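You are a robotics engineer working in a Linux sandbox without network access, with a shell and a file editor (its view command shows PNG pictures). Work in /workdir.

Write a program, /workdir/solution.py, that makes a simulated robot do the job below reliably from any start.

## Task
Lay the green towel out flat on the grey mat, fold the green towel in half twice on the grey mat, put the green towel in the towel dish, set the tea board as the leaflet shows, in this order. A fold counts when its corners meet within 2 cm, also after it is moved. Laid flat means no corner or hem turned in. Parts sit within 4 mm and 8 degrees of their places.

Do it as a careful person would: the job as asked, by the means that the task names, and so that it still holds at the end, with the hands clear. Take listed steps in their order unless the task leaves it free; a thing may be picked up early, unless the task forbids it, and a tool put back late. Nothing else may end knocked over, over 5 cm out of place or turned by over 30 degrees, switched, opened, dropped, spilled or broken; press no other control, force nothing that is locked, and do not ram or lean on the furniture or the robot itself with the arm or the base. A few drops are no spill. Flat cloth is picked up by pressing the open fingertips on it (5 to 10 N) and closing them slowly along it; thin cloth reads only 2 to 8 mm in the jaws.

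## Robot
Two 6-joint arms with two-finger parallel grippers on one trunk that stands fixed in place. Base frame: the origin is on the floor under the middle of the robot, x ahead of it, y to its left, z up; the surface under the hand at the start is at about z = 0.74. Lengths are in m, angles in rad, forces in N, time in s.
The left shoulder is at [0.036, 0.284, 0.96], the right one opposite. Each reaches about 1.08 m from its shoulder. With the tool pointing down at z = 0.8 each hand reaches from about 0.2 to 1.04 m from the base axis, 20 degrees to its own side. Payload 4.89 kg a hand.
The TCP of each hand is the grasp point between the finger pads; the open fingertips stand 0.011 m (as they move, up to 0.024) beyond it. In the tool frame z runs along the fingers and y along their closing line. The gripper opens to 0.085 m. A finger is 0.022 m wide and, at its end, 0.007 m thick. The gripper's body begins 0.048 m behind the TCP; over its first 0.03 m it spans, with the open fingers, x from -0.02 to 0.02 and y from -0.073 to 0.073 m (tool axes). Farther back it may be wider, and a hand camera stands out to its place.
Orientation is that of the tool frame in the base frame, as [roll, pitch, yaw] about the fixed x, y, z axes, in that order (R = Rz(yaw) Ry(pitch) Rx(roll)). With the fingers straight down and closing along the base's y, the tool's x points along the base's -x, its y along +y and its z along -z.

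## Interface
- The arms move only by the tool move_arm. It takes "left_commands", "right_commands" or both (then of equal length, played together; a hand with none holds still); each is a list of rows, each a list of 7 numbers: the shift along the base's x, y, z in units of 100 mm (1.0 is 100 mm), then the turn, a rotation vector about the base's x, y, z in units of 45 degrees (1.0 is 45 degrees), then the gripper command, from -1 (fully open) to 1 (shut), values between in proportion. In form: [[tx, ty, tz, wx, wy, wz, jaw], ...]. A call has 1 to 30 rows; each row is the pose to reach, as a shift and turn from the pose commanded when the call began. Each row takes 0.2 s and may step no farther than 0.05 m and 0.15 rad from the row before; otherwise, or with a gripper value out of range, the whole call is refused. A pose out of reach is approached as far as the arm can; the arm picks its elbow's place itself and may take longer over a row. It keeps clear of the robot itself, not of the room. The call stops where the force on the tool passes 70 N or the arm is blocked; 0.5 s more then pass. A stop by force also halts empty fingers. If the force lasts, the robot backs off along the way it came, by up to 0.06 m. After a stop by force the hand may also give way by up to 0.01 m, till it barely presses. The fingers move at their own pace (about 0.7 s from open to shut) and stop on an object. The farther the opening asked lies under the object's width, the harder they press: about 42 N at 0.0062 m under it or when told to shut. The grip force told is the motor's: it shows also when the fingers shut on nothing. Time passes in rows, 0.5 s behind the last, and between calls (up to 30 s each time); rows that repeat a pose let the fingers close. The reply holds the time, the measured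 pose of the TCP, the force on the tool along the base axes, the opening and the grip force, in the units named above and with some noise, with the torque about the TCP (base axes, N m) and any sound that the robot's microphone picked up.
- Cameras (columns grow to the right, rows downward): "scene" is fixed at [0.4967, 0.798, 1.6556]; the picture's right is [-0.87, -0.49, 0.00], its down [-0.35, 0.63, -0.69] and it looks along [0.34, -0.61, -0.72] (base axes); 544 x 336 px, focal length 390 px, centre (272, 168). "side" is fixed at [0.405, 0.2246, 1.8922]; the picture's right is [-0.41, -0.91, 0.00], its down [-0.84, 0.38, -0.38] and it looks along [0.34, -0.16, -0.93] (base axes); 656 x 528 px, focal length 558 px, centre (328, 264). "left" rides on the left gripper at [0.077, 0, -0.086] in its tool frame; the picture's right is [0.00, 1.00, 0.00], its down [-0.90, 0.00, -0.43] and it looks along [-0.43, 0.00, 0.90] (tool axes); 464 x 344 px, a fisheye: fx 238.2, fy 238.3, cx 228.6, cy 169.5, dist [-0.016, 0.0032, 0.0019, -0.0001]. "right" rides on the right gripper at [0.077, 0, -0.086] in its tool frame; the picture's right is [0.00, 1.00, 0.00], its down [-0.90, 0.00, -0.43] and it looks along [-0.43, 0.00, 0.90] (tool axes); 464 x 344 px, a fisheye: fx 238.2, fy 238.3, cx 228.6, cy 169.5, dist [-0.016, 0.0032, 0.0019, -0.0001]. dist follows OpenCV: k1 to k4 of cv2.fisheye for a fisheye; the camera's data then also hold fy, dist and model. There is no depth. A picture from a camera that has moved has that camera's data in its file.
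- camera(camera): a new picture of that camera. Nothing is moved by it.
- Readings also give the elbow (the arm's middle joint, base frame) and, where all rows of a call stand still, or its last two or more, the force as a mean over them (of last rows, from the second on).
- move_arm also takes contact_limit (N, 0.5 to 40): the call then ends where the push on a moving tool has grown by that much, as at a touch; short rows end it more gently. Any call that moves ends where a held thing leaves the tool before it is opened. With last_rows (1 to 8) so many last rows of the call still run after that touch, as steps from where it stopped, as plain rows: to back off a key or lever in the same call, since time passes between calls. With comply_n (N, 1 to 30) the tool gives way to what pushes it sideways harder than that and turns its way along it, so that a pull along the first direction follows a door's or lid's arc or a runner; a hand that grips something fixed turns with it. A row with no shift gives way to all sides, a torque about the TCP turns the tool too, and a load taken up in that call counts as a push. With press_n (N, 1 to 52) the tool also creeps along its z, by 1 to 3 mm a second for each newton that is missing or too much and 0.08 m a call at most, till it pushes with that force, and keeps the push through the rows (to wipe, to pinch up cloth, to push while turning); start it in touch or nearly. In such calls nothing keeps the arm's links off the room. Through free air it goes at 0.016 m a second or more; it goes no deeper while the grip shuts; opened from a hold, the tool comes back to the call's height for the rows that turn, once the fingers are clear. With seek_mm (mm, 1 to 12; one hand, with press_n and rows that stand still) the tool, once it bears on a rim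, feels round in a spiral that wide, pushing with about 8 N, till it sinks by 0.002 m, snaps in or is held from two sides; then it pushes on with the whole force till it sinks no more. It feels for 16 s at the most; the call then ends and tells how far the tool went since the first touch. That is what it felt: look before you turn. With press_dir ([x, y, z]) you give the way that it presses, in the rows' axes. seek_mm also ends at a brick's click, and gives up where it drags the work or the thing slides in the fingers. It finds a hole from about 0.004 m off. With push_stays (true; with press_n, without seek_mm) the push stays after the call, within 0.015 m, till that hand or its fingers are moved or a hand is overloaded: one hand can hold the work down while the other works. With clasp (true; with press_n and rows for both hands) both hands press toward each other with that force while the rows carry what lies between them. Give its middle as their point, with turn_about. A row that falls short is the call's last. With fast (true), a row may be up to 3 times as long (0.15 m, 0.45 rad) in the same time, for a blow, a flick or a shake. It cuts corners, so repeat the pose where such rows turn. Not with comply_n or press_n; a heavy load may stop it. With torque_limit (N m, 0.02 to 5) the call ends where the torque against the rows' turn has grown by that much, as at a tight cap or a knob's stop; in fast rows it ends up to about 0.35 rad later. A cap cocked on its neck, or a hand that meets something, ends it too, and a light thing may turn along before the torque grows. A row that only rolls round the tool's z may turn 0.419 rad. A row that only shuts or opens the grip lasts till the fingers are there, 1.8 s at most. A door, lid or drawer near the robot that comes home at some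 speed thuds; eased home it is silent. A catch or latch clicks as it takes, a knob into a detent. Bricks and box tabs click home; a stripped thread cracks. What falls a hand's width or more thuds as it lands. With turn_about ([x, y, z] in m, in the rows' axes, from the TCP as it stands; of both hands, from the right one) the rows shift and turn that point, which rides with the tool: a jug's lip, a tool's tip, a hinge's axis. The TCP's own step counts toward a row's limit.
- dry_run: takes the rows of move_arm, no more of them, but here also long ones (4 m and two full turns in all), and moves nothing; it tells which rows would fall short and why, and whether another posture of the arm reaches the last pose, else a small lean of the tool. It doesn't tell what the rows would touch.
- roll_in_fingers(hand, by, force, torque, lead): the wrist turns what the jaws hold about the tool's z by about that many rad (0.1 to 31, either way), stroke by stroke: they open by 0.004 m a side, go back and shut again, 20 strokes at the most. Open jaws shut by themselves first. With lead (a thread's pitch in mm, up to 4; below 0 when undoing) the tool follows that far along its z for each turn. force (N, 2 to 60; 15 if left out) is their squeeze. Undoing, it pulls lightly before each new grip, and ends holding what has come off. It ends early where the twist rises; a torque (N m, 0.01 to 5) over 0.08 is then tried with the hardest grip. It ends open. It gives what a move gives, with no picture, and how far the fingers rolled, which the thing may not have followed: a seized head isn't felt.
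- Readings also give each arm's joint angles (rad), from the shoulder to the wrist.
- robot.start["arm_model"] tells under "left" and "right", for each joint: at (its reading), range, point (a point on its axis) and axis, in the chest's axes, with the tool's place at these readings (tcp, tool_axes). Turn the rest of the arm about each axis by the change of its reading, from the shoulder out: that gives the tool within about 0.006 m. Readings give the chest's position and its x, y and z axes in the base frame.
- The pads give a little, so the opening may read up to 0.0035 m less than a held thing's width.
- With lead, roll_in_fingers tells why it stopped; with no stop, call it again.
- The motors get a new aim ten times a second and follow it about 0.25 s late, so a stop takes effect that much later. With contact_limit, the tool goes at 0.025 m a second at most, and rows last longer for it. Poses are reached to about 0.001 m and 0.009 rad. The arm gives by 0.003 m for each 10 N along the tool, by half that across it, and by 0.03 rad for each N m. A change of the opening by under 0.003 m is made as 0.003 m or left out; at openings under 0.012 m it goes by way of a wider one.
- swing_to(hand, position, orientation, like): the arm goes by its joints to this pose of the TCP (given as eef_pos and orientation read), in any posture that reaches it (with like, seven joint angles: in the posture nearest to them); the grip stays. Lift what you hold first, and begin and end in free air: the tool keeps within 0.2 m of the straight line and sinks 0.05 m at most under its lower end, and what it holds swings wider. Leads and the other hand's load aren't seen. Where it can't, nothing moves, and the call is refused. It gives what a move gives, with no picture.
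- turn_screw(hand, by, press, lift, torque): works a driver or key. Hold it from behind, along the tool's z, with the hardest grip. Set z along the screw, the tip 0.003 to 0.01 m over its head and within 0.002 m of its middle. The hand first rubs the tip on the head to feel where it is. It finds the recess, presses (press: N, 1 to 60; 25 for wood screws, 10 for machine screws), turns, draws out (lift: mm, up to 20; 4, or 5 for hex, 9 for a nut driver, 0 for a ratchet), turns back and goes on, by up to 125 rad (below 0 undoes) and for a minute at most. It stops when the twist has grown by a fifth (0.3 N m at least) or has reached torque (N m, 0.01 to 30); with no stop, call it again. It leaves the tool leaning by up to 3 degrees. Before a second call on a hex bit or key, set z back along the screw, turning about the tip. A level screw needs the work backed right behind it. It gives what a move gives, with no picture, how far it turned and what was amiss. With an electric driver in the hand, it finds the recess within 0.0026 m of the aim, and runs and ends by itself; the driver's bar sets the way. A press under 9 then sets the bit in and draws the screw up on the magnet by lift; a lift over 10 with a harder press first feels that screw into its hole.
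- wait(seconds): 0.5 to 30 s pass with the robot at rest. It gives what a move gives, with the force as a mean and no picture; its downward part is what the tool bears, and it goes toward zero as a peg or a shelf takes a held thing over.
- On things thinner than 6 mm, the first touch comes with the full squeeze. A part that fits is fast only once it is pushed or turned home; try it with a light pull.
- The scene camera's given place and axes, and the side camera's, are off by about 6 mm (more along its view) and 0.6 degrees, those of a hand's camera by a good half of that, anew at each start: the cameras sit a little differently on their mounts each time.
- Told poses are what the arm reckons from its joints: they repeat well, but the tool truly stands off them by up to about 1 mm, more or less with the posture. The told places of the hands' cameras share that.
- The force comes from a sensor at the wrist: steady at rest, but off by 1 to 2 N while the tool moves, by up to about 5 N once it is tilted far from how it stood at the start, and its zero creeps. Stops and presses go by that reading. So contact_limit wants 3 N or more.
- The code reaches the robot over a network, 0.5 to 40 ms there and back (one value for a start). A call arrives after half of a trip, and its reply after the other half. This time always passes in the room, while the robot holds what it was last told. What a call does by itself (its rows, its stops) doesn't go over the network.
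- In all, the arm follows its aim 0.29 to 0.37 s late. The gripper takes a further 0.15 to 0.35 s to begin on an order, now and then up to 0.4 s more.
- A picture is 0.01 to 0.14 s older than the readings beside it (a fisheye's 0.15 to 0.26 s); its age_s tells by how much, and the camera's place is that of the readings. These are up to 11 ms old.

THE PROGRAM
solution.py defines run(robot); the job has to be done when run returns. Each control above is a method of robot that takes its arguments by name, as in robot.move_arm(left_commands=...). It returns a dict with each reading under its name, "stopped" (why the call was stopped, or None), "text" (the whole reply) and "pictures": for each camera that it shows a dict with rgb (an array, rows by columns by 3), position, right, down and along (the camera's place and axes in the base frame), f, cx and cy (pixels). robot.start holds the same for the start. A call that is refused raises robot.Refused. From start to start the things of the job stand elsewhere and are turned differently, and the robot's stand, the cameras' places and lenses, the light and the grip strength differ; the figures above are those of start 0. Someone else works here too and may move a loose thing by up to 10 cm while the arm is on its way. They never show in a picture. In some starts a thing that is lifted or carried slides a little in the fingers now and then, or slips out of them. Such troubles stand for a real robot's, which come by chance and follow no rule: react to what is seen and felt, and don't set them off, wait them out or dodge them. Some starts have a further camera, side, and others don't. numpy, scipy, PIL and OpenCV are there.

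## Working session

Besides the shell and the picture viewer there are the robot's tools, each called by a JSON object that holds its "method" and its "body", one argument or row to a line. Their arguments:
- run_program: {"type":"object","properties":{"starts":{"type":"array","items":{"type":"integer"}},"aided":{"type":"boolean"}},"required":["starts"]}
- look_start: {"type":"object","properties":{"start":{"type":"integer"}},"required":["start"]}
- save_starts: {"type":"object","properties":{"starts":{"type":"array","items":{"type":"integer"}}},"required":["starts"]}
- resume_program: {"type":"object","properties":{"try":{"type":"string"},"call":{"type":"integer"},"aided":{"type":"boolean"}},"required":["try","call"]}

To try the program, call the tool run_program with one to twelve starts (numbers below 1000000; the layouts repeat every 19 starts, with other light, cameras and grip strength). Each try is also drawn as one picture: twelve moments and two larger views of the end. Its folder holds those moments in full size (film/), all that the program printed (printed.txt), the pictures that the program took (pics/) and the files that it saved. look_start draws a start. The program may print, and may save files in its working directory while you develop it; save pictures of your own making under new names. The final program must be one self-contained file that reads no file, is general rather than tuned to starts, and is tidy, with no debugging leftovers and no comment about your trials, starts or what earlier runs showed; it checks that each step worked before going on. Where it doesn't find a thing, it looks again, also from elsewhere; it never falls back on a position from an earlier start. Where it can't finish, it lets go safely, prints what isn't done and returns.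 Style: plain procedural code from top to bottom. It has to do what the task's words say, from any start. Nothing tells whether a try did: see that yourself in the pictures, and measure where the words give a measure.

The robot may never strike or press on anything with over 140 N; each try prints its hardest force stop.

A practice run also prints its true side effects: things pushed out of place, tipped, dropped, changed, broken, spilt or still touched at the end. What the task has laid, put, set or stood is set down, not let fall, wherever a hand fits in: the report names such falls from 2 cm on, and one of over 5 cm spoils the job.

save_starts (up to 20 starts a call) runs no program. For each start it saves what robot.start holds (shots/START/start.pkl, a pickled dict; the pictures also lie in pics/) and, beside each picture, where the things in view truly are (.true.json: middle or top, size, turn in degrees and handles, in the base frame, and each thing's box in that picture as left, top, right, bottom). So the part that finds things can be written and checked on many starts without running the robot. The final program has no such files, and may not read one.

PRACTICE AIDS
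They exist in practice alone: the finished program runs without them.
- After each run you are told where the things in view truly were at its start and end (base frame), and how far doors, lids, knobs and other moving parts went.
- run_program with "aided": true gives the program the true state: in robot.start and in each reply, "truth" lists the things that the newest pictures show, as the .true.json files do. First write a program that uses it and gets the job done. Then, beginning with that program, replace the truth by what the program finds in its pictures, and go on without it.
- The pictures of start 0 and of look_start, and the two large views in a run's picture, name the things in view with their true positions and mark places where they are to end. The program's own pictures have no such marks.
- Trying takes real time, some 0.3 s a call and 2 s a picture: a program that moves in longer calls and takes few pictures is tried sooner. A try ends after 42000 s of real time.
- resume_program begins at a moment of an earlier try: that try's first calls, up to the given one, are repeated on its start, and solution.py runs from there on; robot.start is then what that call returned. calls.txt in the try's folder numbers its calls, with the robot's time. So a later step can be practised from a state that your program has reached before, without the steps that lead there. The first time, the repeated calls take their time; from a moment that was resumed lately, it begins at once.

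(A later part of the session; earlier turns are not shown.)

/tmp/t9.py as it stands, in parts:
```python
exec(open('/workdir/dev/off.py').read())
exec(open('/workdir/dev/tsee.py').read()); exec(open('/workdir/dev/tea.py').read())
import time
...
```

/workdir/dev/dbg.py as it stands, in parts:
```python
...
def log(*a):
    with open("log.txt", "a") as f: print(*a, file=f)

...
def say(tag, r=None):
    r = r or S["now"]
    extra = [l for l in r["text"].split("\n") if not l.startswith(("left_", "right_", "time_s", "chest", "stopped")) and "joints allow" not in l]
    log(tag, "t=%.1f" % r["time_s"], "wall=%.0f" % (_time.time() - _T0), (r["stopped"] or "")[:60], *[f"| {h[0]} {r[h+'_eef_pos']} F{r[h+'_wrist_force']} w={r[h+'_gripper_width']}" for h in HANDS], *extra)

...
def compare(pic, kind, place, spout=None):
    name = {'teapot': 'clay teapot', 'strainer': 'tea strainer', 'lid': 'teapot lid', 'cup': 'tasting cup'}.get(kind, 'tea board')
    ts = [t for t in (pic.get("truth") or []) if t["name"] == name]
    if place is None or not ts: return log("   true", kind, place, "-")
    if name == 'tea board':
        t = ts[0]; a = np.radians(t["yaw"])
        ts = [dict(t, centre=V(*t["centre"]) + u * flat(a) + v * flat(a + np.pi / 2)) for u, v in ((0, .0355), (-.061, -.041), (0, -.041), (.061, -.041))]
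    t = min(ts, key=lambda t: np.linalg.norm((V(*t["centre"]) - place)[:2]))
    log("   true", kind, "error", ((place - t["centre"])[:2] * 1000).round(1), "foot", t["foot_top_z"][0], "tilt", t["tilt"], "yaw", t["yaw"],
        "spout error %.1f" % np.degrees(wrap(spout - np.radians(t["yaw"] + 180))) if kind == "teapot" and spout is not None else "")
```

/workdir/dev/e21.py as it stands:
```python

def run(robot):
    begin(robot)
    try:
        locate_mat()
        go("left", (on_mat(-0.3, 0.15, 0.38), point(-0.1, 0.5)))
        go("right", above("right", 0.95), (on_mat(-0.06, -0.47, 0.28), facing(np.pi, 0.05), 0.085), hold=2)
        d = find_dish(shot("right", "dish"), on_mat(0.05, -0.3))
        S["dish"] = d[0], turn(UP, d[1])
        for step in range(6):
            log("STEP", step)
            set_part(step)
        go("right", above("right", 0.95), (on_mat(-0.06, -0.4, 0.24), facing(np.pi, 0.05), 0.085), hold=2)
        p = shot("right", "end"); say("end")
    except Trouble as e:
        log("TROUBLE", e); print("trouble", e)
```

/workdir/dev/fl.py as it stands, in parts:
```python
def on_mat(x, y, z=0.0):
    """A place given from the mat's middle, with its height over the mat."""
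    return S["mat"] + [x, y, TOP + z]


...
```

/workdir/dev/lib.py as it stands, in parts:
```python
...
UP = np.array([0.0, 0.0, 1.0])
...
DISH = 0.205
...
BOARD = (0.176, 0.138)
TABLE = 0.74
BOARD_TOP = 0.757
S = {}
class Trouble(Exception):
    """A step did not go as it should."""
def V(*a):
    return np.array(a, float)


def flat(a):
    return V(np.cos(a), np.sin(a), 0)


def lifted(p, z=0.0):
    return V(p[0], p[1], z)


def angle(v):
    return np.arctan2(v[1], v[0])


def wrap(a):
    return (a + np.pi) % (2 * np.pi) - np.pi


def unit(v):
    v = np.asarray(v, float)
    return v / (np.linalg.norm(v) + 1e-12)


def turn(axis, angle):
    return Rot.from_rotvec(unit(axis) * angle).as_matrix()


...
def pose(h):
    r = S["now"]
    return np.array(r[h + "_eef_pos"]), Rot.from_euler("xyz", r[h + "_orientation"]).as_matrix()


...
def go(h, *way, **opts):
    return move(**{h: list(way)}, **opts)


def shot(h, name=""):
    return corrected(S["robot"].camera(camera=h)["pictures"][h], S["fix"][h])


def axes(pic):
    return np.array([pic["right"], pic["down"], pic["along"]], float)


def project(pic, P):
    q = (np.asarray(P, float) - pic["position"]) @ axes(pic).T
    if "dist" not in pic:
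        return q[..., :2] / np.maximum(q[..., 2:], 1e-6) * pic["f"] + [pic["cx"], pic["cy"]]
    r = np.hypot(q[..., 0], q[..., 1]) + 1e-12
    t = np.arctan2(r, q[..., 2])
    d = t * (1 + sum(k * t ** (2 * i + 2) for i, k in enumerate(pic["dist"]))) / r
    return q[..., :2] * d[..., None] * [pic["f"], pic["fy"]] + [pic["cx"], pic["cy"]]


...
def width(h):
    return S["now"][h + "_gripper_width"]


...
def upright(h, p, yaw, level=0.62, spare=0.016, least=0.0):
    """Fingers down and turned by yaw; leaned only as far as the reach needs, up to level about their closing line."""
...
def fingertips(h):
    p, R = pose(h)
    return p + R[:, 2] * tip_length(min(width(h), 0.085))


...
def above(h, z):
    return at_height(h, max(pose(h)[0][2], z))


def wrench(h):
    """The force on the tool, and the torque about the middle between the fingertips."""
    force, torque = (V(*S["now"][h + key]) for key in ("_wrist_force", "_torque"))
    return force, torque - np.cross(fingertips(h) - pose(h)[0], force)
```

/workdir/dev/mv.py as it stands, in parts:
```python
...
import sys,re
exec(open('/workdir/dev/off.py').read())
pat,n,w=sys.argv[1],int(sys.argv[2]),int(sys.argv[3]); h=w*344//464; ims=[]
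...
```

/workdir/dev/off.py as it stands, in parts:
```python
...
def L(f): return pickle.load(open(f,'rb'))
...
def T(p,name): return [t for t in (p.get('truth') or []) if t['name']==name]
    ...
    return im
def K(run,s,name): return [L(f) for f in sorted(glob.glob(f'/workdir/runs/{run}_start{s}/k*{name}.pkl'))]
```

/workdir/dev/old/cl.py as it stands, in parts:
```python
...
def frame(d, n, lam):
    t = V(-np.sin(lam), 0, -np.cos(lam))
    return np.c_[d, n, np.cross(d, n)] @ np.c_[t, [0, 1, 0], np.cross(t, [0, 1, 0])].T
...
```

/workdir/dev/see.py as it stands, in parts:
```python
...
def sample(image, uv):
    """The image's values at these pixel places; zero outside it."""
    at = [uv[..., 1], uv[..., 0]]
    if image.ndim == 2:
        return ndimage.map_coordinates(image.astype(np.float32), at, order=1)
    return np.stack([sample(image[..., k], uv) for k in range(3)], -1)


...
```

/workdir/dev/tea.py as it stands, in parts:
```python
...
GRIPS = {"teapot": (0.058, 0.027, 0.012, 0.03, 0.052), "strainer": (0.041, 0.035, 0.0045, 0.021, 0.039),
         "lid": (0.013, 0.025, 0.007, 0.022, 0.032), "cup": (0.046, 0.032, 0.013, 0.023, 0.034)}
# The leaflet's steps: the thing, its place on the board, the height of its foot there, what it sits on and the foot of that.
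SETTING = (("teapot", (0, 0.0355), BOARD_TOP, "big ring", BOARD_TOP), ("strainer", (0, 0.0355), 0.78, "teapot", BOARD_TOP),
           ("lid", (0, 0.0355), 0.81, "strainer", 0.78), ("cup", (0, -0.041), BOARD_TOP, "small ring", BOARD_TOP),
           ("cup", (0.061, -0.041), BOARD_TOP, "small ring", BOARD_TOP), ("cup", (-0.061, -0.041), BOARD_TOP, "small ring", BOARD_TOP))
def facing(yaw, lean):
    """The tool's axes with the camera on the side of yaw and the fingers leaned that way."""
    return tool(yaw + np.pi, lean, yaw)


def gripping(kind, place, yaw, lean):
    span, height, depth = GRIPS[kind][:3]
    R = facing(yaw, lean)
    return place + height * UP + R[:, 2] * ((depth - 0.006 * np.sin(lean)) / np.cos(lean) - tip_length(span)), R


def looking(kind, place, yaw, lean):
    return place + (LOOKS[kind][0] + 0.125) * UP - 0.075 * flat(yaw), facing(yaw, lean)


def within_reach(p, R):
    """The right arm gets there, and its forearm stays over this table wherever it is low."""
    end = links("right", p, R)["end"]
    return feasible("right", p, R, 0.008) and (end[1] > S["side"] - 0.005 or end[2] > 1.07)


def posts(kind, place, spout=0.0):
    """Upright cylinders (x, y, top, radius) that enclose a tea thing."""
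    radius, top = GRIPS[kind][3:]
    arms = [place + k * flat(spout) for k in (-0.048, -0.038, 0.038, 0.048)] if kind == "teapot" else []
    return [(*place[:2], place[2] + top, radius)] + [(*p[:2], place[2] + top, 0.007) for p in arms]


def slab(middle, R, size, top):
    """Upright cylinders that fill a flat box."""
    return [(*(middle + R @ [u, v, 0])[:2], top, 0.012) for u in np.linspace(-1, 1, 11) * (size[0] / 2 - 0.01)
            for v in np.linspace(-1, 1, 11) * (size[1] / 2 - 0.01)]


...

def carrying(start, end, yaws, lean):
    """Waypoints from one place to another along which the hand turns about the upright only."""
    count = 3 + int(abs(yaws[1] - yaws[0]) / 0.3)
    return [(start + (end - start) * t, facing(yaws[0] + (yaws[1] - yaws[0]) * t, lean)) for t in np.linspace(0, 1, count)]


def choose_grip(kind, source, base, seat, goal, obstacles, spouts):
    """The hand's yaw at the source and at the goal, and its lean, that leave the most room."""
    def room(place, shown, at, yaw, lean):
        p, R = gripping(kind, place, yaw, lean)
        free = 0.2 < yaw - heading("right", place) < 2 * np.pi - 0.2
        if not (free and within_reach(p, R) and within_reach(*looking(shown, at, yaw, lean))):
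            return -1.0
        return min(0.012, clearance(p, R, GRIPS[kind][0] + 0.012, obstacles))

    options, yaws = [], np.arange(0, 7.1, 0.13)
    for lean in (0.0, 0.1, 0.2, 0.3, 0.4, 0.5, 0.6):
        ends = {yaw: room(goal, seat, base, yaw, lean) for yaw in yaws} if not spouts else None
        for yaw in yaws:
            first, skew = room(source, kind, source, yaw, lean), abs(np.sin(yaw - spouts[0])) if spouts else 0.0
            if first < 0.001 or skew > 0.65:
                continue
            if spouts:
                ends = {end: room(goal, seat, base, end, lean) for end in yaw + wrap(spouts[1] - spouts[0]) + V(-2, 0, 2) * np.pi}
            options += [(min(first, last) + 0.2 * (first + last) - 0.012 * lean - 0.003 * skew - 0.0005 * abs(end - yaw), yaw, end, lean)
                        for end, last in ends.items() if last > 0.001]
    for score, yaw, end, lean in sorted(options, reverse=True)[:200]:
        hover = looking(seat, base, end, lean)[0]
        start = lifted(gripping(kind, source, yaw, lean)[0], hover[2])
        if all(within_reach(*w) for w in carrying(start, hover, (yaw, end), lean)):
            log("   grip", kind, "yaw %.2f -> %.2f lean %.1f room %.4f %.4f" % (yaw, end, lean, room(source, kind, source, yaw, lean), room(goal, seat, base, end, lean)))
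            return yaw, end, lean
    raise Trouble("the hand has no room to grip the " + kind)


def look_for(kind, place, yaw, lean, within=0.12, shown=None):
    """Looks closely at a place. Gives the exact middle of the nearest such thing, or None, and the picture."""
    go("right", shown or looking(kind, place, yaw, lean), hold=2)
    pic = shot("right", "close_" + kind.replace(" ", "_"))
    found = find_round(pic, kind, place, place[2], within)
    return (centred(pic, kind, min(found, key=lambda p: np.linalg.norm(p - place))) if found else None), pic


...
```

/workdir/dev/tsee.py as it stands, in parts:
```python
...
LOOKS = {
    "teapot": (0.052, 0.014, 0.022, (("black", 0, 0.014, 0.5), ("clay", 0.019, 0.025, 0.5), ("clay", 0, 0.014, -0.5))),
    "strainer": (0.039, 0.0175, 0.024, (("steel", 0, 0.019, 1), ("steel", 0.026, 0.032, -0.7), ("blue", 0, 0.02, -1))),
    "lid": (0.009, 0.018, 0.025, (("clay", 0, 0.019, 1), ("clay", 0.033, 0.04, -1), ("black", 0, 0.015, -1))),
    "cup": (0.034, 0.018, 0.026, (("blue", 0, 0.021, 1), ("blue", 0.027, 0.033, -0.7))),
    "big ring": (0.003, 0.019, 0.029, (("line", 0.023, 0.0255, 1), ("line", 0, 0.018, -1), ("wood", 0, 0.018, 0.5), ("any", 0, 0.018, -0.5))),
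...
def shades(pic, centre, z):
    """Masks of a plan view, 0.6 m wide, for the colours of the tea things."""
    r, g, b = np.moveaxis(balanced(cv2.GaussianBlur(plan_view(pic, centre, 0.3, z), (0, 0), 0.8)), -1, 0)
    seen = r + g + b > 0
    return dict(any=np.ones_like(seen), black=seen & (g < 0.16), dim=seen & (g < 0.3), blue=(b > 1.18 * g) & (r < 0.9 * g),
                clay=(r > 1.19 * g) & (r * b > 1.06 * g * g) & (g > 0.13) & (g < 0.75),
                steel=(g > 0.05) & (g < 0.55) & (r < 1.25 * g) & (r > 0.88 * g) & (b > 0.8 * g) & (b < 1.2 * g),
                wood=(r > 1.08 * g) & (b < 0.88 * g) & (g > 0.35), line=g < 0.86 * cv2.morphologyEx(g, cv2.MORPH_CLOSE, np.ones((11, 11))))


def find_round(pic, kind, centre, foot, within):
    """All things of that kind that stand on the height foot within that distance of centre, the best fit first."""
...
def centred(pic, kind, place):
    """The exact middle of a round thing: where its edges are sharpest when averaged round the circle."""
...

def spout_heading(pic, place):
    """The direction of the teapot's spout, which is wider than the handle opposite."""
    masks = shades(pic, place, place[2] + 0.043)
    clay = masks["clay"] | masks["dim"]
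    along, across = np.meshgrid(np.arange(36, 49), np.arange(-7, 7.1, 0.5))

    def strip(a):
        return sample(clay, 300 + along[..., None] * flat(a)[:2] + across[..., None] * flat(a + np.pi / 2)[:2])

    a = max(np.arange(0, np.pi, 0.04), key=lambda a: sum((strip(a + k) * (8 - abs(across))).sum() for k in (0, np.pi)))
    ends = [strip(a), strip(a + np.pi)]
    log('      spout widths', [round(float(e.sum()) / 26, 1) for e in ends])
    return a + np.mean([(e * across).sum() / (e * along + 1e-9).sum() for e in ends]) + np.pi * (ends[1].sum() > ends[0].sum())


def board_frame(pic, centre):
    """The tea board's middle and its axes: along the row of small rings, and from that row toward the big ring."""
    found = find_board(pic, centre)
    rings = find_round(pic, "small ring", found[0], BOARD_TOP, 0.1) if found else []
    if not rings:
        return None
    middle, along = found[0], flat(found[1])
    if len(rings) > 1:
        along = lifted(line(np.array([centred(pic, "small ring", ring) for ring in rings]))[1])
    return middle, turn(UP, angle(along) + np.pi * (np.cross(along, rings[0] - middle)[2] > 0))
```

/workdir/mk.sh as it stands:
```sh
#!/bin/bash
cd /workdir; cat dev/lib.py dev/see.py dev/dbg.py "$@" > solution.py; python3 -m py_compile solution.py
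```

View /workdir/v/a.png

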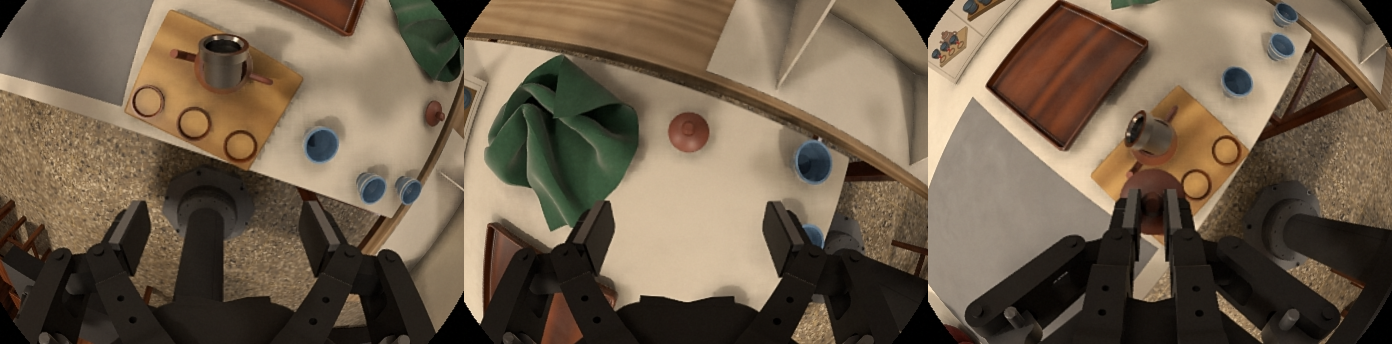

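```bash
cd /workdir && python3 - <<'E'
s=open('dev/tsee.py').read()
s=s.replace('''"teapot": (0.052, 0.014, 0.022, (("black", 0, 0.014, 0.5), ("clay", 0.019, 0.025, 0.5), ("clay", 0, 0.014, -0.5))),''',
'''"teapot": (0.052, 0.014, 0.021, (("dim", 0, 0.015, 0.6), ("red", 0.019, 0.025, 0.4), ("dim", 0.019, 0.023, -0.6))),''')
s=s.replace('"strainer": (0.039, 0.0175, 0.024,','"strainer": (0.039, 0.014, 0.024,')
s=s.replace('("black", 0, 0.015, -1))),','("dim", 0, 0.015, -0.5))),')
s=s.replace('black=seen & (g < 0.16), dim=seen & (g < 0.3),','dim=seen & (g < 0.24), red=r > 1.12 * g,')
s=s.replace('(g > 0.13) & (g < 0.75)','(g > 0.13)')
a=s.index('def spout_heading'); b=s.index('def board_frame')
s=s[:a]+'''def spout_heading(pic, place):
    """The direction of the teapot's spout, which is wider than the handle opposite."""
    image = np.log(pic["rgb"][..., 1] + 8.0)
    across = np.arange(-0.008, 0.008, 0.0002)

    def arm(a):
        points = place + 0.042 * UP + np.linspace(0.038, 0.047, 8)[:, None, None] * flat(a) + across[:, None] * flat(a + np.pi / 2)
        slope = ndimage.gaussian_filter1d(sample(image, project(pic, points)).mean(0), 3, order=1)
        first, last = slope[:40].argmin(), 40 + slope[40:].argmax()
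        return min(-slope[first], slope[last]), across[last] - across[first], (across[last] + across[first]) / 2

    a = max(np.arange(0, np.pi, 0.03), key=lambda a: arm(a)[0] + arm(a + np.pi)[0])
    a += (arm(a)[2] + arm(a + np.pi)[2]) / 0.085
    log('      spout widths %.1f %.1f' % (arm(a)[1] * 1e3, arm(a + np.pi)[1] * 1e3))
    return a + np.pi * (arm(a + np.pi)[1] > arm(a)[1])


'''+s[b:]
open('dev/tsee.py','w').write(s)
l=open('dev/lib.py').read().replace("BOARD_TOP = 0.757","BOARD_TOP = 0.756"); open('dev/lib.py','w').write(l)
E
cat > /tmp/t10.py <<'E'
exec(open('/workdir/dev/off.py').read())
exec(open('/workdir/dev/tsee.py').read()); exec(open('/workdir/dev/dbg.py').read())
out=[]; log=lambda *a: out.append(' '.join(map(str,a)))
NAME={'teapot':'clay teapot','strainer':'tea strainer','lid':'teapot lid','cup':'tasting cup'}
kind=sys.argv[1]
for f in sorted(sum([glob.glob('/workdir/runs/'+g) for g in sys.argv[2:]],[])):
    p=L(f); m=p['mat']; S['front']=m[0]-.243; S['side']=m[1]-.68; ts=T(p,NAME[kind])
    if not ts: continue
    t=min(ts,key=lambda t:np.linalg.norm((V(*t['centre'])-p['position'])[:2])); c=lifted(t['centre'],t['foot_top_z'][0]); out.clear()
    if c[2]>.82: continue
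    q=find_round(p,kind,c,c[2],0.3)
    if q:
        q=centred(p,kind,q[0]); compare(p,kind,q,spout_heading(p,q) if kind=='teapot' else None)
    print(f[14:38],'off %.3f'%np.linalg.norm((p['position']-c)[:2]),re.sub(r' +|\[.{15,30}\]|found \w+|true \w+|tilt 0|yaw \S+',' ',' '.join(out)).replace('   ',' '))
E
python3 /tmp/t10.py teapot '065*/k*close_teapot.pkl' '063*/k*top_clay*.pkl' '063*/k*_over.pkl' '065_start0/k00[89]*tea.pkl'
```

```text
063_start0/k007_right_ov off 0.076    0.99 spout widths 6.6 8.6 error [0.9 0.3] foot 0.74   spout error 179.6
063_start0/k012_right_to off 0.007    0.99 spout widths 7.2 6.0 error [0.8 0.9] foot 0.74   spout error -0.3
063_start12/k007_right_o off 0.045    1.00 spout widths 5.8 7.2 error [-0.4 1.7] foot 0.74   spout error 179.4
063_start4/k007_right_ov off 0.037    1.00 spout widths 5.8 5.2 error [0.9 1.4] foot 0.74   spout error 1.0
063_start4/k012_right_to off 0.008    0.98 spout widths 7.0 6.2 error [0.6 0.6] foot 0.74   spout error 1.1
063_start5/k007_right_ov off 0.042    1.00 spout widths 7.4 7.0 error [0.9 0. ] foot 0.74   spout error -179.2
063_start5/k012_right_to off 0.011    0.98 spout widths 7.0 7.8 error [1.1 0.4] foot 0.74   spout error 0.5
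063_start6/k007_right_ov off 0.061    1.00 spout widths 7.2 6.2 error [ 0.1 -0.6] foot 0.74   spout error -0.3
063_start6/k012_right_to off 0.006    0.99 spout widths 7.6 6.0 error [ 1. -0.1] foot 0.74   spout error -0.3
063_start9/k007_right_ov off 0.015    1.00 spout widths 7.0 6.2 error [-1.1 1.2] foot 0.74   spout error 0.3
065_start0/k008_right_te off 0.105    0.98 spout widths 6.2 8.8 error [0.5 0.1] foot 0.74   spout error 179.9
065_start0/k009_right_te off 0.182    0.89 spout widths 7.2 6.4 error [-0.2 -0.3] foot 0.74   spout error 3.0
065_start0/k011_right_cl off 0.003    1.00 spout widths 7.2 6.0 error [0.6 0.2] foot 0.74   spout error -0.7
065_start0/k012_right_cl off 0.002    1.00 spout widths 6.8 5.8 error [0. 1.2] foot 0.74   spout error -0.8
065_start0/k014_right_cl off 0.007    0.98 spout widths 6.4 8.0 error [ 1.2 -0.8] foot 0.756   spout error -0.5
065_start0/k016_right_cl off 0.006    0.99 spout widths 6.6 8.0 error [ 0.9 -1.1] foot 0.756   spout error -0.5
065_start0/k017_right_cl off 0.003    0.95 spout widths 6.6 7.8 error [ 0. -0.2] foot 0.756   spout error -0.6
065_start0/k019_right_cl off 0.006    1.00 spout widths 6.2 7.8 error [ 0. -0.4] foot 0.756   spout error -0.3
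065_start0/k022_right_cl off 0.048    0.87 spout widths 10.8 7.6 error [ 1.1 -0.5] foot 0.756   spout error -178.3
065_start0/k025_right_cl off 0.048    0.87 spout widths 11.6 7.8 error [ 1.3 -0.2] foot 0.756   spout error -179.5
065_start0/k028_right_cl off 0.049    0.87 spout widths 10.6 7.6 error [ 1. -0.4] foot 0.756   spout error -179.8
065_start0/k031_right_cl off 0.048    0.86 spout widths 12.2 7.8 error [ 1.3 -0.3] foot 0.756   spout error -179.7
065_start0/k034_right_cl off 0.048    0.87 spout widths 9.2 7.8 error [ 1.2 -0.3] foot 0.756   spout error 179.0
065_start0/k037_right_cl off 0.047    0.92 spout widths 5.2 7.6 error [ 1.4 -0.4] foot 0.756   spout error 0.4
065_start0/k040_right_cl off 0.047    0.92 spout widths 3.4 7.8 error [ 1.2 -0.5] foot 0.756   spout error 1.1
065_start6/k009_right_cl off 0.000    1.00 spout widths 7.6 6.2 error [ 0.2 -0.4] foot 0.74   spout error 0.2
065_start6/k011_right_cl off 0.005    0.97 spout widths 7.8 6.4 error [1.8 0.4] foot 0.756   spout error 0.8
065_start6/k014_right_cl off 0.050    1.00 spout widths 7.4 4.6 error [1.2 0.5] foot 0.756   spout error -0.7
065_start6/k018_right_cl off 0.005    0.99 spout widths 7.8 6.4 error [1.9 0.3] foot 0.756   spout error 0.2
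065_start6/k022_right_cl off 0.004    0.99 spout widths 7.8 6.4 error [1.6 0.1] foot 0.756   spout error 0.6
065_start7/k009_right_cl off 0.009    0.99 spout widths 8.0 5.6 error [0. 2.1] foot 0.74   spout error -0.4
065_start7/k011_right_cl off 0.003    0.99 spout widths 8.0 6.0 error [0.4 2.6] foot 0.756   spout error 0.1
065_start7/k014_right_cl off 0.065    0.95 spout widths 3.4 14.8 error [0.3 2.5] foot 0.756   spout error -160.4
065_start7/k018_right_cl off 0.001    0.98 spout widths 7.6 6.2 error [0.1 2.3] foot 0.756   spout error 0.4
065_start7/k021_right_cl off 0.004    0.98 spout widths 7.8 2.2 error [0.8 2. ] foot 0.756   spout error -1.0
065_start7/k025_right_cl off 0.003    0.98 spout widths 7.6 2.2 error [-0.1 2.3] foot 0.756   spout error -1.1
```

```bash
cd /workdir && python3 - <<'E'
s=open('dev/tsee.py').read()
a=s.index('def spout_heading'); b=s.index('def board_frame')
s=s[:a]+'''def spout_heading(pic, place):
    """The direction of the teapot's spout, which from above is wider, longer and darker than the handle opposite."""
    image = np.log(pic["rgb"][..., 1] + 8.0)
    across = np.linspace(-0.007, 0.007, 29)

    def shadow(a):
        points = place + 0.042 * UP + np.linspace(0.038, 0.054, 12)[:, None, None] * flat(a) + across[:, None] * flat(a + np.pi / 2)
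        light = sample(image, project(pic, points)).mean(0)
        return np.maximum(0, min(light[0], light[-1]) - light)

    a = max(np.arange(0, np.pi, 0.03), key=lambda a: sum(shadow(a + k) @ (0.007 - abs(across)) for k in (0, np.pi)))
    ends = [shadow(a) + 1e-6, shadow(a + np.pi) + 1e-6]
    log('      spout widths %.1f %.1f' % (ends[0].sum(), ends[1].sum()))
    return a + sum(end @ across / end.sum() for end in ends) / 0.09 + np.pi * (ends[1].sum() > ends[0].sum())


'''+s[b:]
open('dev/tsee.py','w').write(s)
E
python3 /tmp/t10.py teapot '065*/k*close_teapot.pkl' '063*/k*top_clay*.pkl' '063*/k*_over.pkl' | sed -E 's/error \[.*\] foot//; s/spout //g' | awk '{printf "%s%s", $0, (NR%2? "   ||  ":"\n")}'
```

```text
063_start0/k007_right_ov off 0.076    0.99 widths 8.4 5.3  0.74   error -0.8   ||  063_start0/k012_right_to off 0.007    0.99 widths 12.6 4.3  0.74   error -0.2
063_start12/k007_right_o off 0.045    1.00 widths 10.6 6.2  0.74   error -0.2   ||  063_start4/k007_right_ov off 0.037    1.00 widths 8.9 3.6  0.74   error 1.5
063_start4/k012_right_to off 0.008    0.98 widths 10.1 3.4  0.74   error 1.3   ||  063_start5/k007_right_ov off 0.042    1.00 widths 7.3 10.0  0.74   error 1.3
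063_start5/k012_right_to off 0.011    0.98 widths 6.9 10.9  0.74   error 0.7   ||  063_start6/k007_right_ov off 0.061    1.00 widths 9.1 5.0  0.74   error -0.5
063_start6/k012_right_to off 0.006    0.99 widths 13.1 4.3  0.74   error -0.7   ||  063_start9/k007_right_ov off 0.015    1.00 widths 12.1 5.0  0.74   error 0.2
065_start0/k011_right_cl off 0.003    1.00 widths 11.8 5.2  0.74   error -0.6   ||  065_start0/k012_right_cl off 0.002    1.00 widths 12.2 5.2  0.74   error -0.8
065_start0/k014_right_cl off 0.007    0.98 widths 1.9 8.1  0.756   error -0.4   ||  065_start0/k016_right_cl off 0.006    0.99 widths 2.2 6.9  0.756   error -0.1
065_start0/k017_right_cl off 0.003    0.95 widths 2.0 6.9  0.756   error -0.2   ||  065_start0/k019_right_cl off 0.006    1.00 widths 2.0 3.2  0.756   error 0.9
065_start0/k022_right_cl off 0.048    0.87 widths 0.1 8.8  0.756   error -0.4   ||  065_start0/k025_right_cl off 0.048    0.87 widths 0.0 8.6  0.756   error -0.7
065_start0/k028_right_cl off 0.049    0.87 widths 0.6 8.3  0.756   error 0.4   ||  065_start0/k031_right_cl off 0.048    0.86 widths 0.3 8.4  0.756   error 0.9
065_start0/k034_right_cl off 0.048    0.87 widths 0.4 8.8  0.756   error -1.9   ||  065_start0/k037_right_cl off 0.047    0.92 widths 0.4 8.5  0.756   error 0.9
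065_start0/k040_right_cl off 0.047    0.92 widths 0.7 8.4  0.756   error 1.3   ||  065_start6/k009_right_cl off 0.000    1.00 widths 13.9 5.7  0.74   error -0.1
065_start6/k011_right_cl off 0.005    0.97 widths 10.0 1.2  0.756   error 1.2   ||  065_start6/k014_right_cl off 0.050    1.00 widths 7.4 5.2  0.756   error 0.2
065_start6/k018_right_cl off 0.005    0.99 widths 8.4 1.7  0.756   error 0.5   ||  065_start6/k022_right_cl off 0.004    0.99 widths 7.9 1.8  0.756   error 0.8
065_start7/k009_right_cl off 0.009    0.99 widths 13.0 4.3  0.74   error -0.3   ||  065_start7/k011_right_cl off 0.003    0.99 widths 9.1 0.3  0.756   error 0.5
065_start7/k014_right_cl off 0.065    0.95 widths 12.3 0.0  0.756   error 19.9   ||  065_start7/k018_right_cl off 0.001    0.98 widths 8.5 0.6  0.756   error 0.7
065_start7/k021_right_cl off 0.004    0.98 widths 8.6 0.3  0.756   error 0.8   ||  065_start7/k025_right_cl off 0.003    0.98 widths 8.4 0.0  0.756   error -0.5
```

```bash
cd /workdir && python3 - <<'E'
s=open('dev/tea.py').read()
s=s.replace('("strainer", (0, 0.0355), 0.78, "teapot", BOARD_TOP)','("strainer", (0, 0.0355), 0.7785, "teapot", BOARD_TOP)').replace('"strainer", 0.78)','"strainer", 0.7785)')
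s=s.replace('''def looking(kind, place, yaw, lean):
    return place + (LOOKS[kind][0] + 0.125) * UP - 0.075 * flat(yaw), facing(yaw, lean)
''','''def looking(kind, place, yaw):
    """The waypoint that brings the camera straight over a thing."""
    R = facing(yaw, 0.2)
    return place + (LOOKS[kind][0] + 0.235) * UP - R @ [0.077, 0, -0.086], R
''')
s=s.replace('within_reach(*looking(shown, at, yaw, lean))','within_reach(*looking(shown, at, yaw))')
s=s.replace('''def carrying(start, end, yaws, lean):
    """Waypoints from one place to another along which the hand turns about the upright only."""
    count = 3 + int(abs(yaws[1] - yaws[0]) / 0.3)
    return [(start + (end - start) * t, facing(yaws[0] + (yaws[1] - yaws[0]) * t, lean)) for t in np.linspace(0, 1, count)]
''','''def carrying(start, end, yaws, lean):
    """Waypoints from over a grip to the pose for looking, along which the hand turns about the upright."""
    first, last = V(*start[:2], end[2], yaws[0], lean), V(*end, yaws[1], 0.2)
    return [(w[:3], facing(*w[3:])) for w in np.linspace(first, last, 3 + int(abs(yaws[1] - yaws[0]) / 0.3))]
''')
s=s.replace('''        hover = looking(seat, base, end, lean)[0]
        start = lifted(gripping(kind, source, yaw, lean)[0], hover[2])
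        if all(within_reach(*w) for w in carrying(start, hover, (yaw, end), lean)):''','''        hover, over_goal = looking(seat, base, end)[0], gripping(kind, goal, end, lean)
        way = carrying(gripping(kind, source, yaw, lean)[0], hover, (yaw, end), lean)
        if all(within_reach(*w) for w in way + [(lifted(over_goal[0], hover[2]), over_goal[1])]):''')
a=s.index('def look_for')
s=s[:a]+'''def look_for(kind, place, yaw, within):
    """Looks closely at a place. Gives the exact middle of the nearest such thing, or None, and the picture."""
    go("right", looking(kind, place, yaw), hold=2)
    pic = shot("right", "close_" + kind.replace(" ", "_"))
    found = find_round(pic, kind, place, place[2], within)
    seen = centred(pic, kind, min(found, key=lambda p: np.linalg.norm(p - place))) if found else None
    compare(pic, kind, seen, spout_heading(pic, seen) if kind == "teapot" and found else None)
    return seen, pic


def survey_tea(kind, done):
    """Looks over the tea things, from further places if need be. Gives the board and the things that are not yet set."""
    for x, y, z in ((-0.06, -0.47, 0.28), (-0.1, -0.4, 0.24), (-0.02, -0.55, 0.3), (-0.08, -0.3, 0.3)):
        go("right", above("right", 0.92), (on_mat(x, y, z), facing(np.pi, 0.05), 0.085), hold=2)
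        pic = shot("right", "tea")
        board = board_frame(pic, on_mat(-0.1, -0.3))
        if board is None:
            continue
        things = []
        for k in GRIPS:
            taken = [at for name, at, *_ in done if name == k]
            found = [p for foot in (TABLE, BOARD_TOP) for p in find_round(pic, k, on_mat(-0.06, -0.42), foot, 0.3)
                     for at in [((p - board[0]) @ board[1])[:2]]
                     if (abs(at) < V(*BOARD) / 2).all() == (foot > TABLE) and all(np.linalg.norm(at - t) > 0.02 for t in taken)]
            things += [(k, p, spout_heading(pic, centred(pic, k, p)) if k == "teapot" else 0.0)
                       for p in found[:(3 if k == "cup" else 1) - len(taken)]]
        if any(k == kind for k, _, _ in things):
            return board, things
    raise Trouble("the " + (kind if board else "tea board") + " was not found")


def true_camera():
    """Two opposite looks at the teapot show by how much the right camera's place is still off."""
    for _ in range(3):
        place = next(p for k, p, _ in survey_tea("teapot", [])[1] if k == "teapot")
        yaws = min(((a, a + np.pi) for a in np.arange(0.8, 3.0, 0.2) if all(within_reach(*looking("teapot", place, a + k)) for k in (0, np.pi))),
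                   key=lambda pair: abs(pair[0] - 1.8), default=())
        views = [look_for("teapot", place, yaw, 0.02) for yaw in yaws]
        if views and all(seen is not None for seen, _ in views):
            S["fix"]["right"][:3] += axes(views[0][1]) @ (views[1][0] - views[0][0]) / 2
            return


def squeezes():
    return S["now"]["right_finger_force"] > 4


def take_part(kind, place, yaw, lean):
    """Grips a tea thing and lifts it a little. Tells whether it came along."""
    p, R = gripping(kind, place, yaw, lean)
    span = GRIPS[kind][0]
    go("right", (lifted(p, pose("right")[0][2]), R, max(0.03, span + 0.012)), (p + 0.035 * UP,), hold=1)
    if not go("right", (p,), step=0.005, hold=2, contact_limit=5)["stopped"]:
        go("right", (p, R, span - 0.007), hold=4); say("gripped")
        go("right", (p + 0.012 * UP,), step=0.006, hold=1)
        if squeezes():
            return True
    say("not taken")
    go("right", (None, None, max(0.03, span + 0.012)), hold=3)
    return False


def lower_part(kind, place, yaw, lean):
    """Lowers the held thing till it bears. Gives how much too high it stands then, and toward which side it bears."""
    p, R = gripping(kind, place, yaw, lean)
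    go("right", (lifted(p, pose("right")[0][2]), R), (p + 0.036 * UP,), hold=2)
    go("right", (p + 0.034 * UP, R), hold=3)
    free = wrench("right")
    for _ in range(5):
        go("right", (p - 0.008 * UP,), step=0.0015, contact_limit=3.5)
        go("right", (None,), hold=2)
        force, torque = (now - before for now, before in zip(wrench("right"), free))
        high = pose("right")[0][2] - p[2]
        bearing = np.cross(UP, torque - np.cross(place + 0.03 * UP * (high < 0.01) + high * UP - fingertips("right"), force))
        log("   lowered", kind, "high %.4f" % high, "force", force.round(1), "bearing", (bearing * 1000 / force[2]).round(1), "w", width("right"), S["now"]["right_finger_force"])
        if force[2] > 1.5 or high < 0.001:
            break
    return high, unit(bearing)


def let_go(kind):
    go("right", (None, None, GRIPS[kind][0] + 0.01), hold=4)
    go("right", (pose("right")[0] + 0.04 * UP,), step=0.015)
    go("right", (pose("right")[0] + 0.05 * UP,))


def set_part(step):
    """Does one step of the leaflet, and does it over until the thing is seen to sit in its place."""
    kind, spot, foot, seat, seat_foot = SETTING[step]
    nudge = np.zeros(3)
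    for _ in range(7):
        (middle, frame), things = survey_tea(kind, SETTING[:step])
        source, spout = max(((p, a) for k, p, a in things if k == kind), key=lambda thing: thing[0][1])
        base, wanted = lifted(middle + frame @ lifted(spot), seat_foot), angle(-frame[:, 0])
        obstacles = slab(middle, frame, BOARD, BOARD_TOP + 0.005) + slab(*S["dish"], (DISH, DISH), TABLE + 0.03)
        for k, p, a in things + [(k, lifted(middle + frame @ lifted(at), z), wanted) for k, at, z, _, _ in SETTING[:step] if kind == "cup"]:
            obstacles += posts(k, p, a) if p is not source else []
        yaw, end, lean = choose_grip(kind, source, base, seat, lifted(base, foot), obstacles, (spout, wanted) if kind == "teapot" else None)
        source, pic = look_for(kind, source, yaw, 0.012)
        if source is None:
            continue
        turned = wrap(spout_heading(pic, source) - spout) if kind == "teapot" else 0.0
        if abs(turned) > 0.15 or not take_part(kind, source, yaw, lean):
            continue
        end -= turned
        way = carrying(pose("right")[0], looking(seat, base, end)[0], (yaw, end), lean)
        go("right", *way, step=0.03); say("carried")
        goal = look_for(seat, base, end, 0.012)[0]
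        if not squeezes():
            continue
        high, side = (1.0, 0.0) if goal is None else lower_part(kind, lifted(goal, foot) + turn(UP, end) @ nudge, end, lean)
        if high > 0.002:
            nudge = nudge - 0.0012 * turn(UP, -end) @ (side * V(1, 1, 0))
            go("right", (lifted(pose("right")[0], way[-1][0][2]),), *way[::-1], step=0.03)
            lower_part(kind, source, yaw, lean)
            let_go(kind)
            continue
        let_go(kind)
        sits, pic = look_for(kind, lifted(goal, foot), end, 0.012)
        if sits is not None:
            turned = wrap(spout_heading(pic, sits) - wanted) if kind == "teapot" else 0.0
            log("   SITS", kind, ((sits - goal)[:2] * 1000).round(1), "turned %.1f" % np.degrees(turned))
            if np.linalg.norm((sits - goal)[:2]) < (0.0027 if foot == BOARD_TOP else 0.005) and abs(turned) < 0.08:
                return
    raise Trouble("the " + kind + " could not be set in its place")
'''
open('dev/tea.py','w').write(s)
e=open('dev/e21.py').read().replace("        for step in range(6):","        true_camera()\n        for step in range(6):")
open('dev/e21.py','w').write(e)
E
./mk.sh dev/tsee.py dev/fl.py dev/tea.py dev/e21.py; python3 /tmp/t9.py | sed -E 's/ \.0120//g; s/lean //g' 
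```

```text
0 1.9s teapot 4.68 -> 1.64 .0 | strainer 4.81 -> 4.81 0.5 | lid 5.07 -> 5.07 0.4 | cup 5.46 -> 5.59 .0 | cup 5.20 -> 5.20 0.1 | cup 4.81 -> 4.81 0.4
1 1.8s teapot 1.56 -> 4.74 .0 | strainer 4.94 -> 4.94 0.4 | lid 5.07 -> 5.07 0.4 | cup 6.37 -> 6.37 .0 | cup 3.77 -> 2.21 0.2 | cup 4.94 -> 4.94 0.5
2 1.9s teapot 1.43 -> 1.34 .0 | strainer 4.94 -> 4.94 0.4 | lid 4.81 -> 4.81 0.4 | cup 6.24 -> 6.24 .0 | cup 5.07 -> 5.07 0.2 | cup 4.81 -> 4.81 0.5
3 1.9s teapot 4.55 -> 4.83 .0 | strainer 5.20 -> 5.20 0.5 | lid 5.07 -> 5.07 0.5 | cup 0.78 -> 0.78 .0 | cup 5.33 -> 5.33 0.1 | cup 5.07 -> 5.07 0.5
4 1.8s teapot 4.68 -> 3.11 .0 | strainer 4.81 -> 4.81 0.4 | lid 5.20 -> 5.20 0.5 | cup 5.46 -> 5.46 .0 | cup 5.59 -> 5.72 0.2 | cup 4.94 -> 5.72 0.6
5 1.9s teapot 1.69 -> 4.90 .0 | strainer 5.07 -> 5.07 0.6 | lid 5.07 -> 5.07 0.3 | cup 5.85 -> 5.85 .0 | cup 5.07 -> 5.07 0.1 | cup 5.20 -> 5.20 0.5
6 2.0s teapot 5.85 -> 4.45 .0 | strainer 5.33 -> 5.33 0.5 | lid 4.81 -> 4.81 0.3 | cup 6.11 -> 6.11 .0 | cup 4.94 -> 4.94 0.3 | cup 4.94 -> 4.94 0.5
7 1.7s teapot 1.95 -> 1.46 .0 | strainer 5.33 -> 5.33 0.6 .0113 | lid 4.94 -> 5.33 0.5 | cup 6.50 -> 6.50 .0 | cup 5.07 -> 5.07 0.3 | cup 4.29 -> 0.91 0.6
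8 2.0s teapot 4.55 -> 1.67 .0 | strainer 4.16 -> 4.16 0.5 | lid 5.33 -> 5.33 0.4 | cup 6.11 -> 6.11 .0 | cup 5.46 -> 5.46 0.1 | cup 5.07 -> 5.07 0.5
9 1.7s teapot 1.69 -> 1.83 .0 .0118 | strainer 5.98 -> 5.98 0.1 | lid 4.94 -> 4.94 0.4 | cup 3.90 -> 3.90 .0 | cup 4.81 -> 4.81 0.2 | cup 4.81 -> 4.81 0.6
10 1.8s teapot 4.81 -> 4.64 .0 | strainer 4.29 -> 4.55 0.5 | lid 4.94 -> 4.94 0.4 | cup 6.24 -> 6.24 .0 | cup 5.20 -> 5.20 0.2 | cup 5.20 -> 5.20 0.5
11 1.8s teapot 1.56 -> 4.67 .0 | strainer 5.20 -> 5.20 0.4 | lid 5.20 -> 5.20 0.5 | cup 3.90 -> 3.90 .0 | cup 5.33 -> 5.33 0.1 | cup 4.94 -> 4.94 0.4
12 1.6s teapot 1.43 -> 1.48 .0 | strainer 4.94 -> 5.07 0.5 | lid 5.07 -> 5.20 0.6 | cup 5.33 -> 5.46 .0 | cup 5.20 -> 5.20 0.2 | cup 4.81 -> 4.94 0.5
13 1.7s teapot 1.56 -> 1.54 .0 | strainer 4.68 -> 4.68 0.5 .0106 | lid 5.07 -> 5.07 0.5 | cup 5.59 -> 5.59 .0 | cup 5.07 -> 5.07 0.2 | cup 4.81 -> 4.81 0.5
14 1.8s teapot 1.43 -> 1.55 .0 | strainer 5.20 -> 5.20 0.4 | lid 4.94 -> 4.94 0.5 | cup 6.37 -> 6.37 .0 | cup 4.68 -> 4.68 0.1 | cup 4.94 -> 4.94 0.4
15 1.8s teapot 4.81 -> 4.79 .0 | strainer 3.90 -> 4.81 0.6 | lid 4.94 -> 4.94 0.4 | cup 3.90 -> 3.90 .0 | cup 4.81 -> 4.81 0.1 | cup 4.81 -> 4.81 0.4
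16 1.8s teapot 4.68 -> 4.70 .0 | strainer 4.94 -> 4.94 0.4 | lid 5.20 -> 5.20 0.5 | cup 6.24 -> 6.24 .0 | cup 5.20 -> 5.20 0.1 | cup 4.94 -> 4.94 0.5
17 1.6s teapot 4.81 -> 1.83 .0 | strainer 4.94 -> 4.94 0.5 | lid 5.20 -> 5.20 0.4 | cup 6.37 -> 6.37 .0 | cup 5.46 -> 5.46 0.3 | cup 4.42 -> 2.34 0.6
18 1.8s teapot 1.56 -> 1.70 .0 | strainer 4.29 -> 4.81 0.6 | lid 4.81 -> 4.81 0.4 | cup 5.85 -> 5.85 .0 | cup 4.94 -> 4.94 0.1 | cup 5.07 -> 5.07 0.5
```

```bash
cd /workdir && sed -i 's/place + 0.03 \* UP \* (high < 0.01) + high \* UP/place + high * UP/' dev/tea.py && ./mk.sh dev/tsee.py dev/fl.py dev/tea.py dev/e21.py
```

```text
(no output)
```

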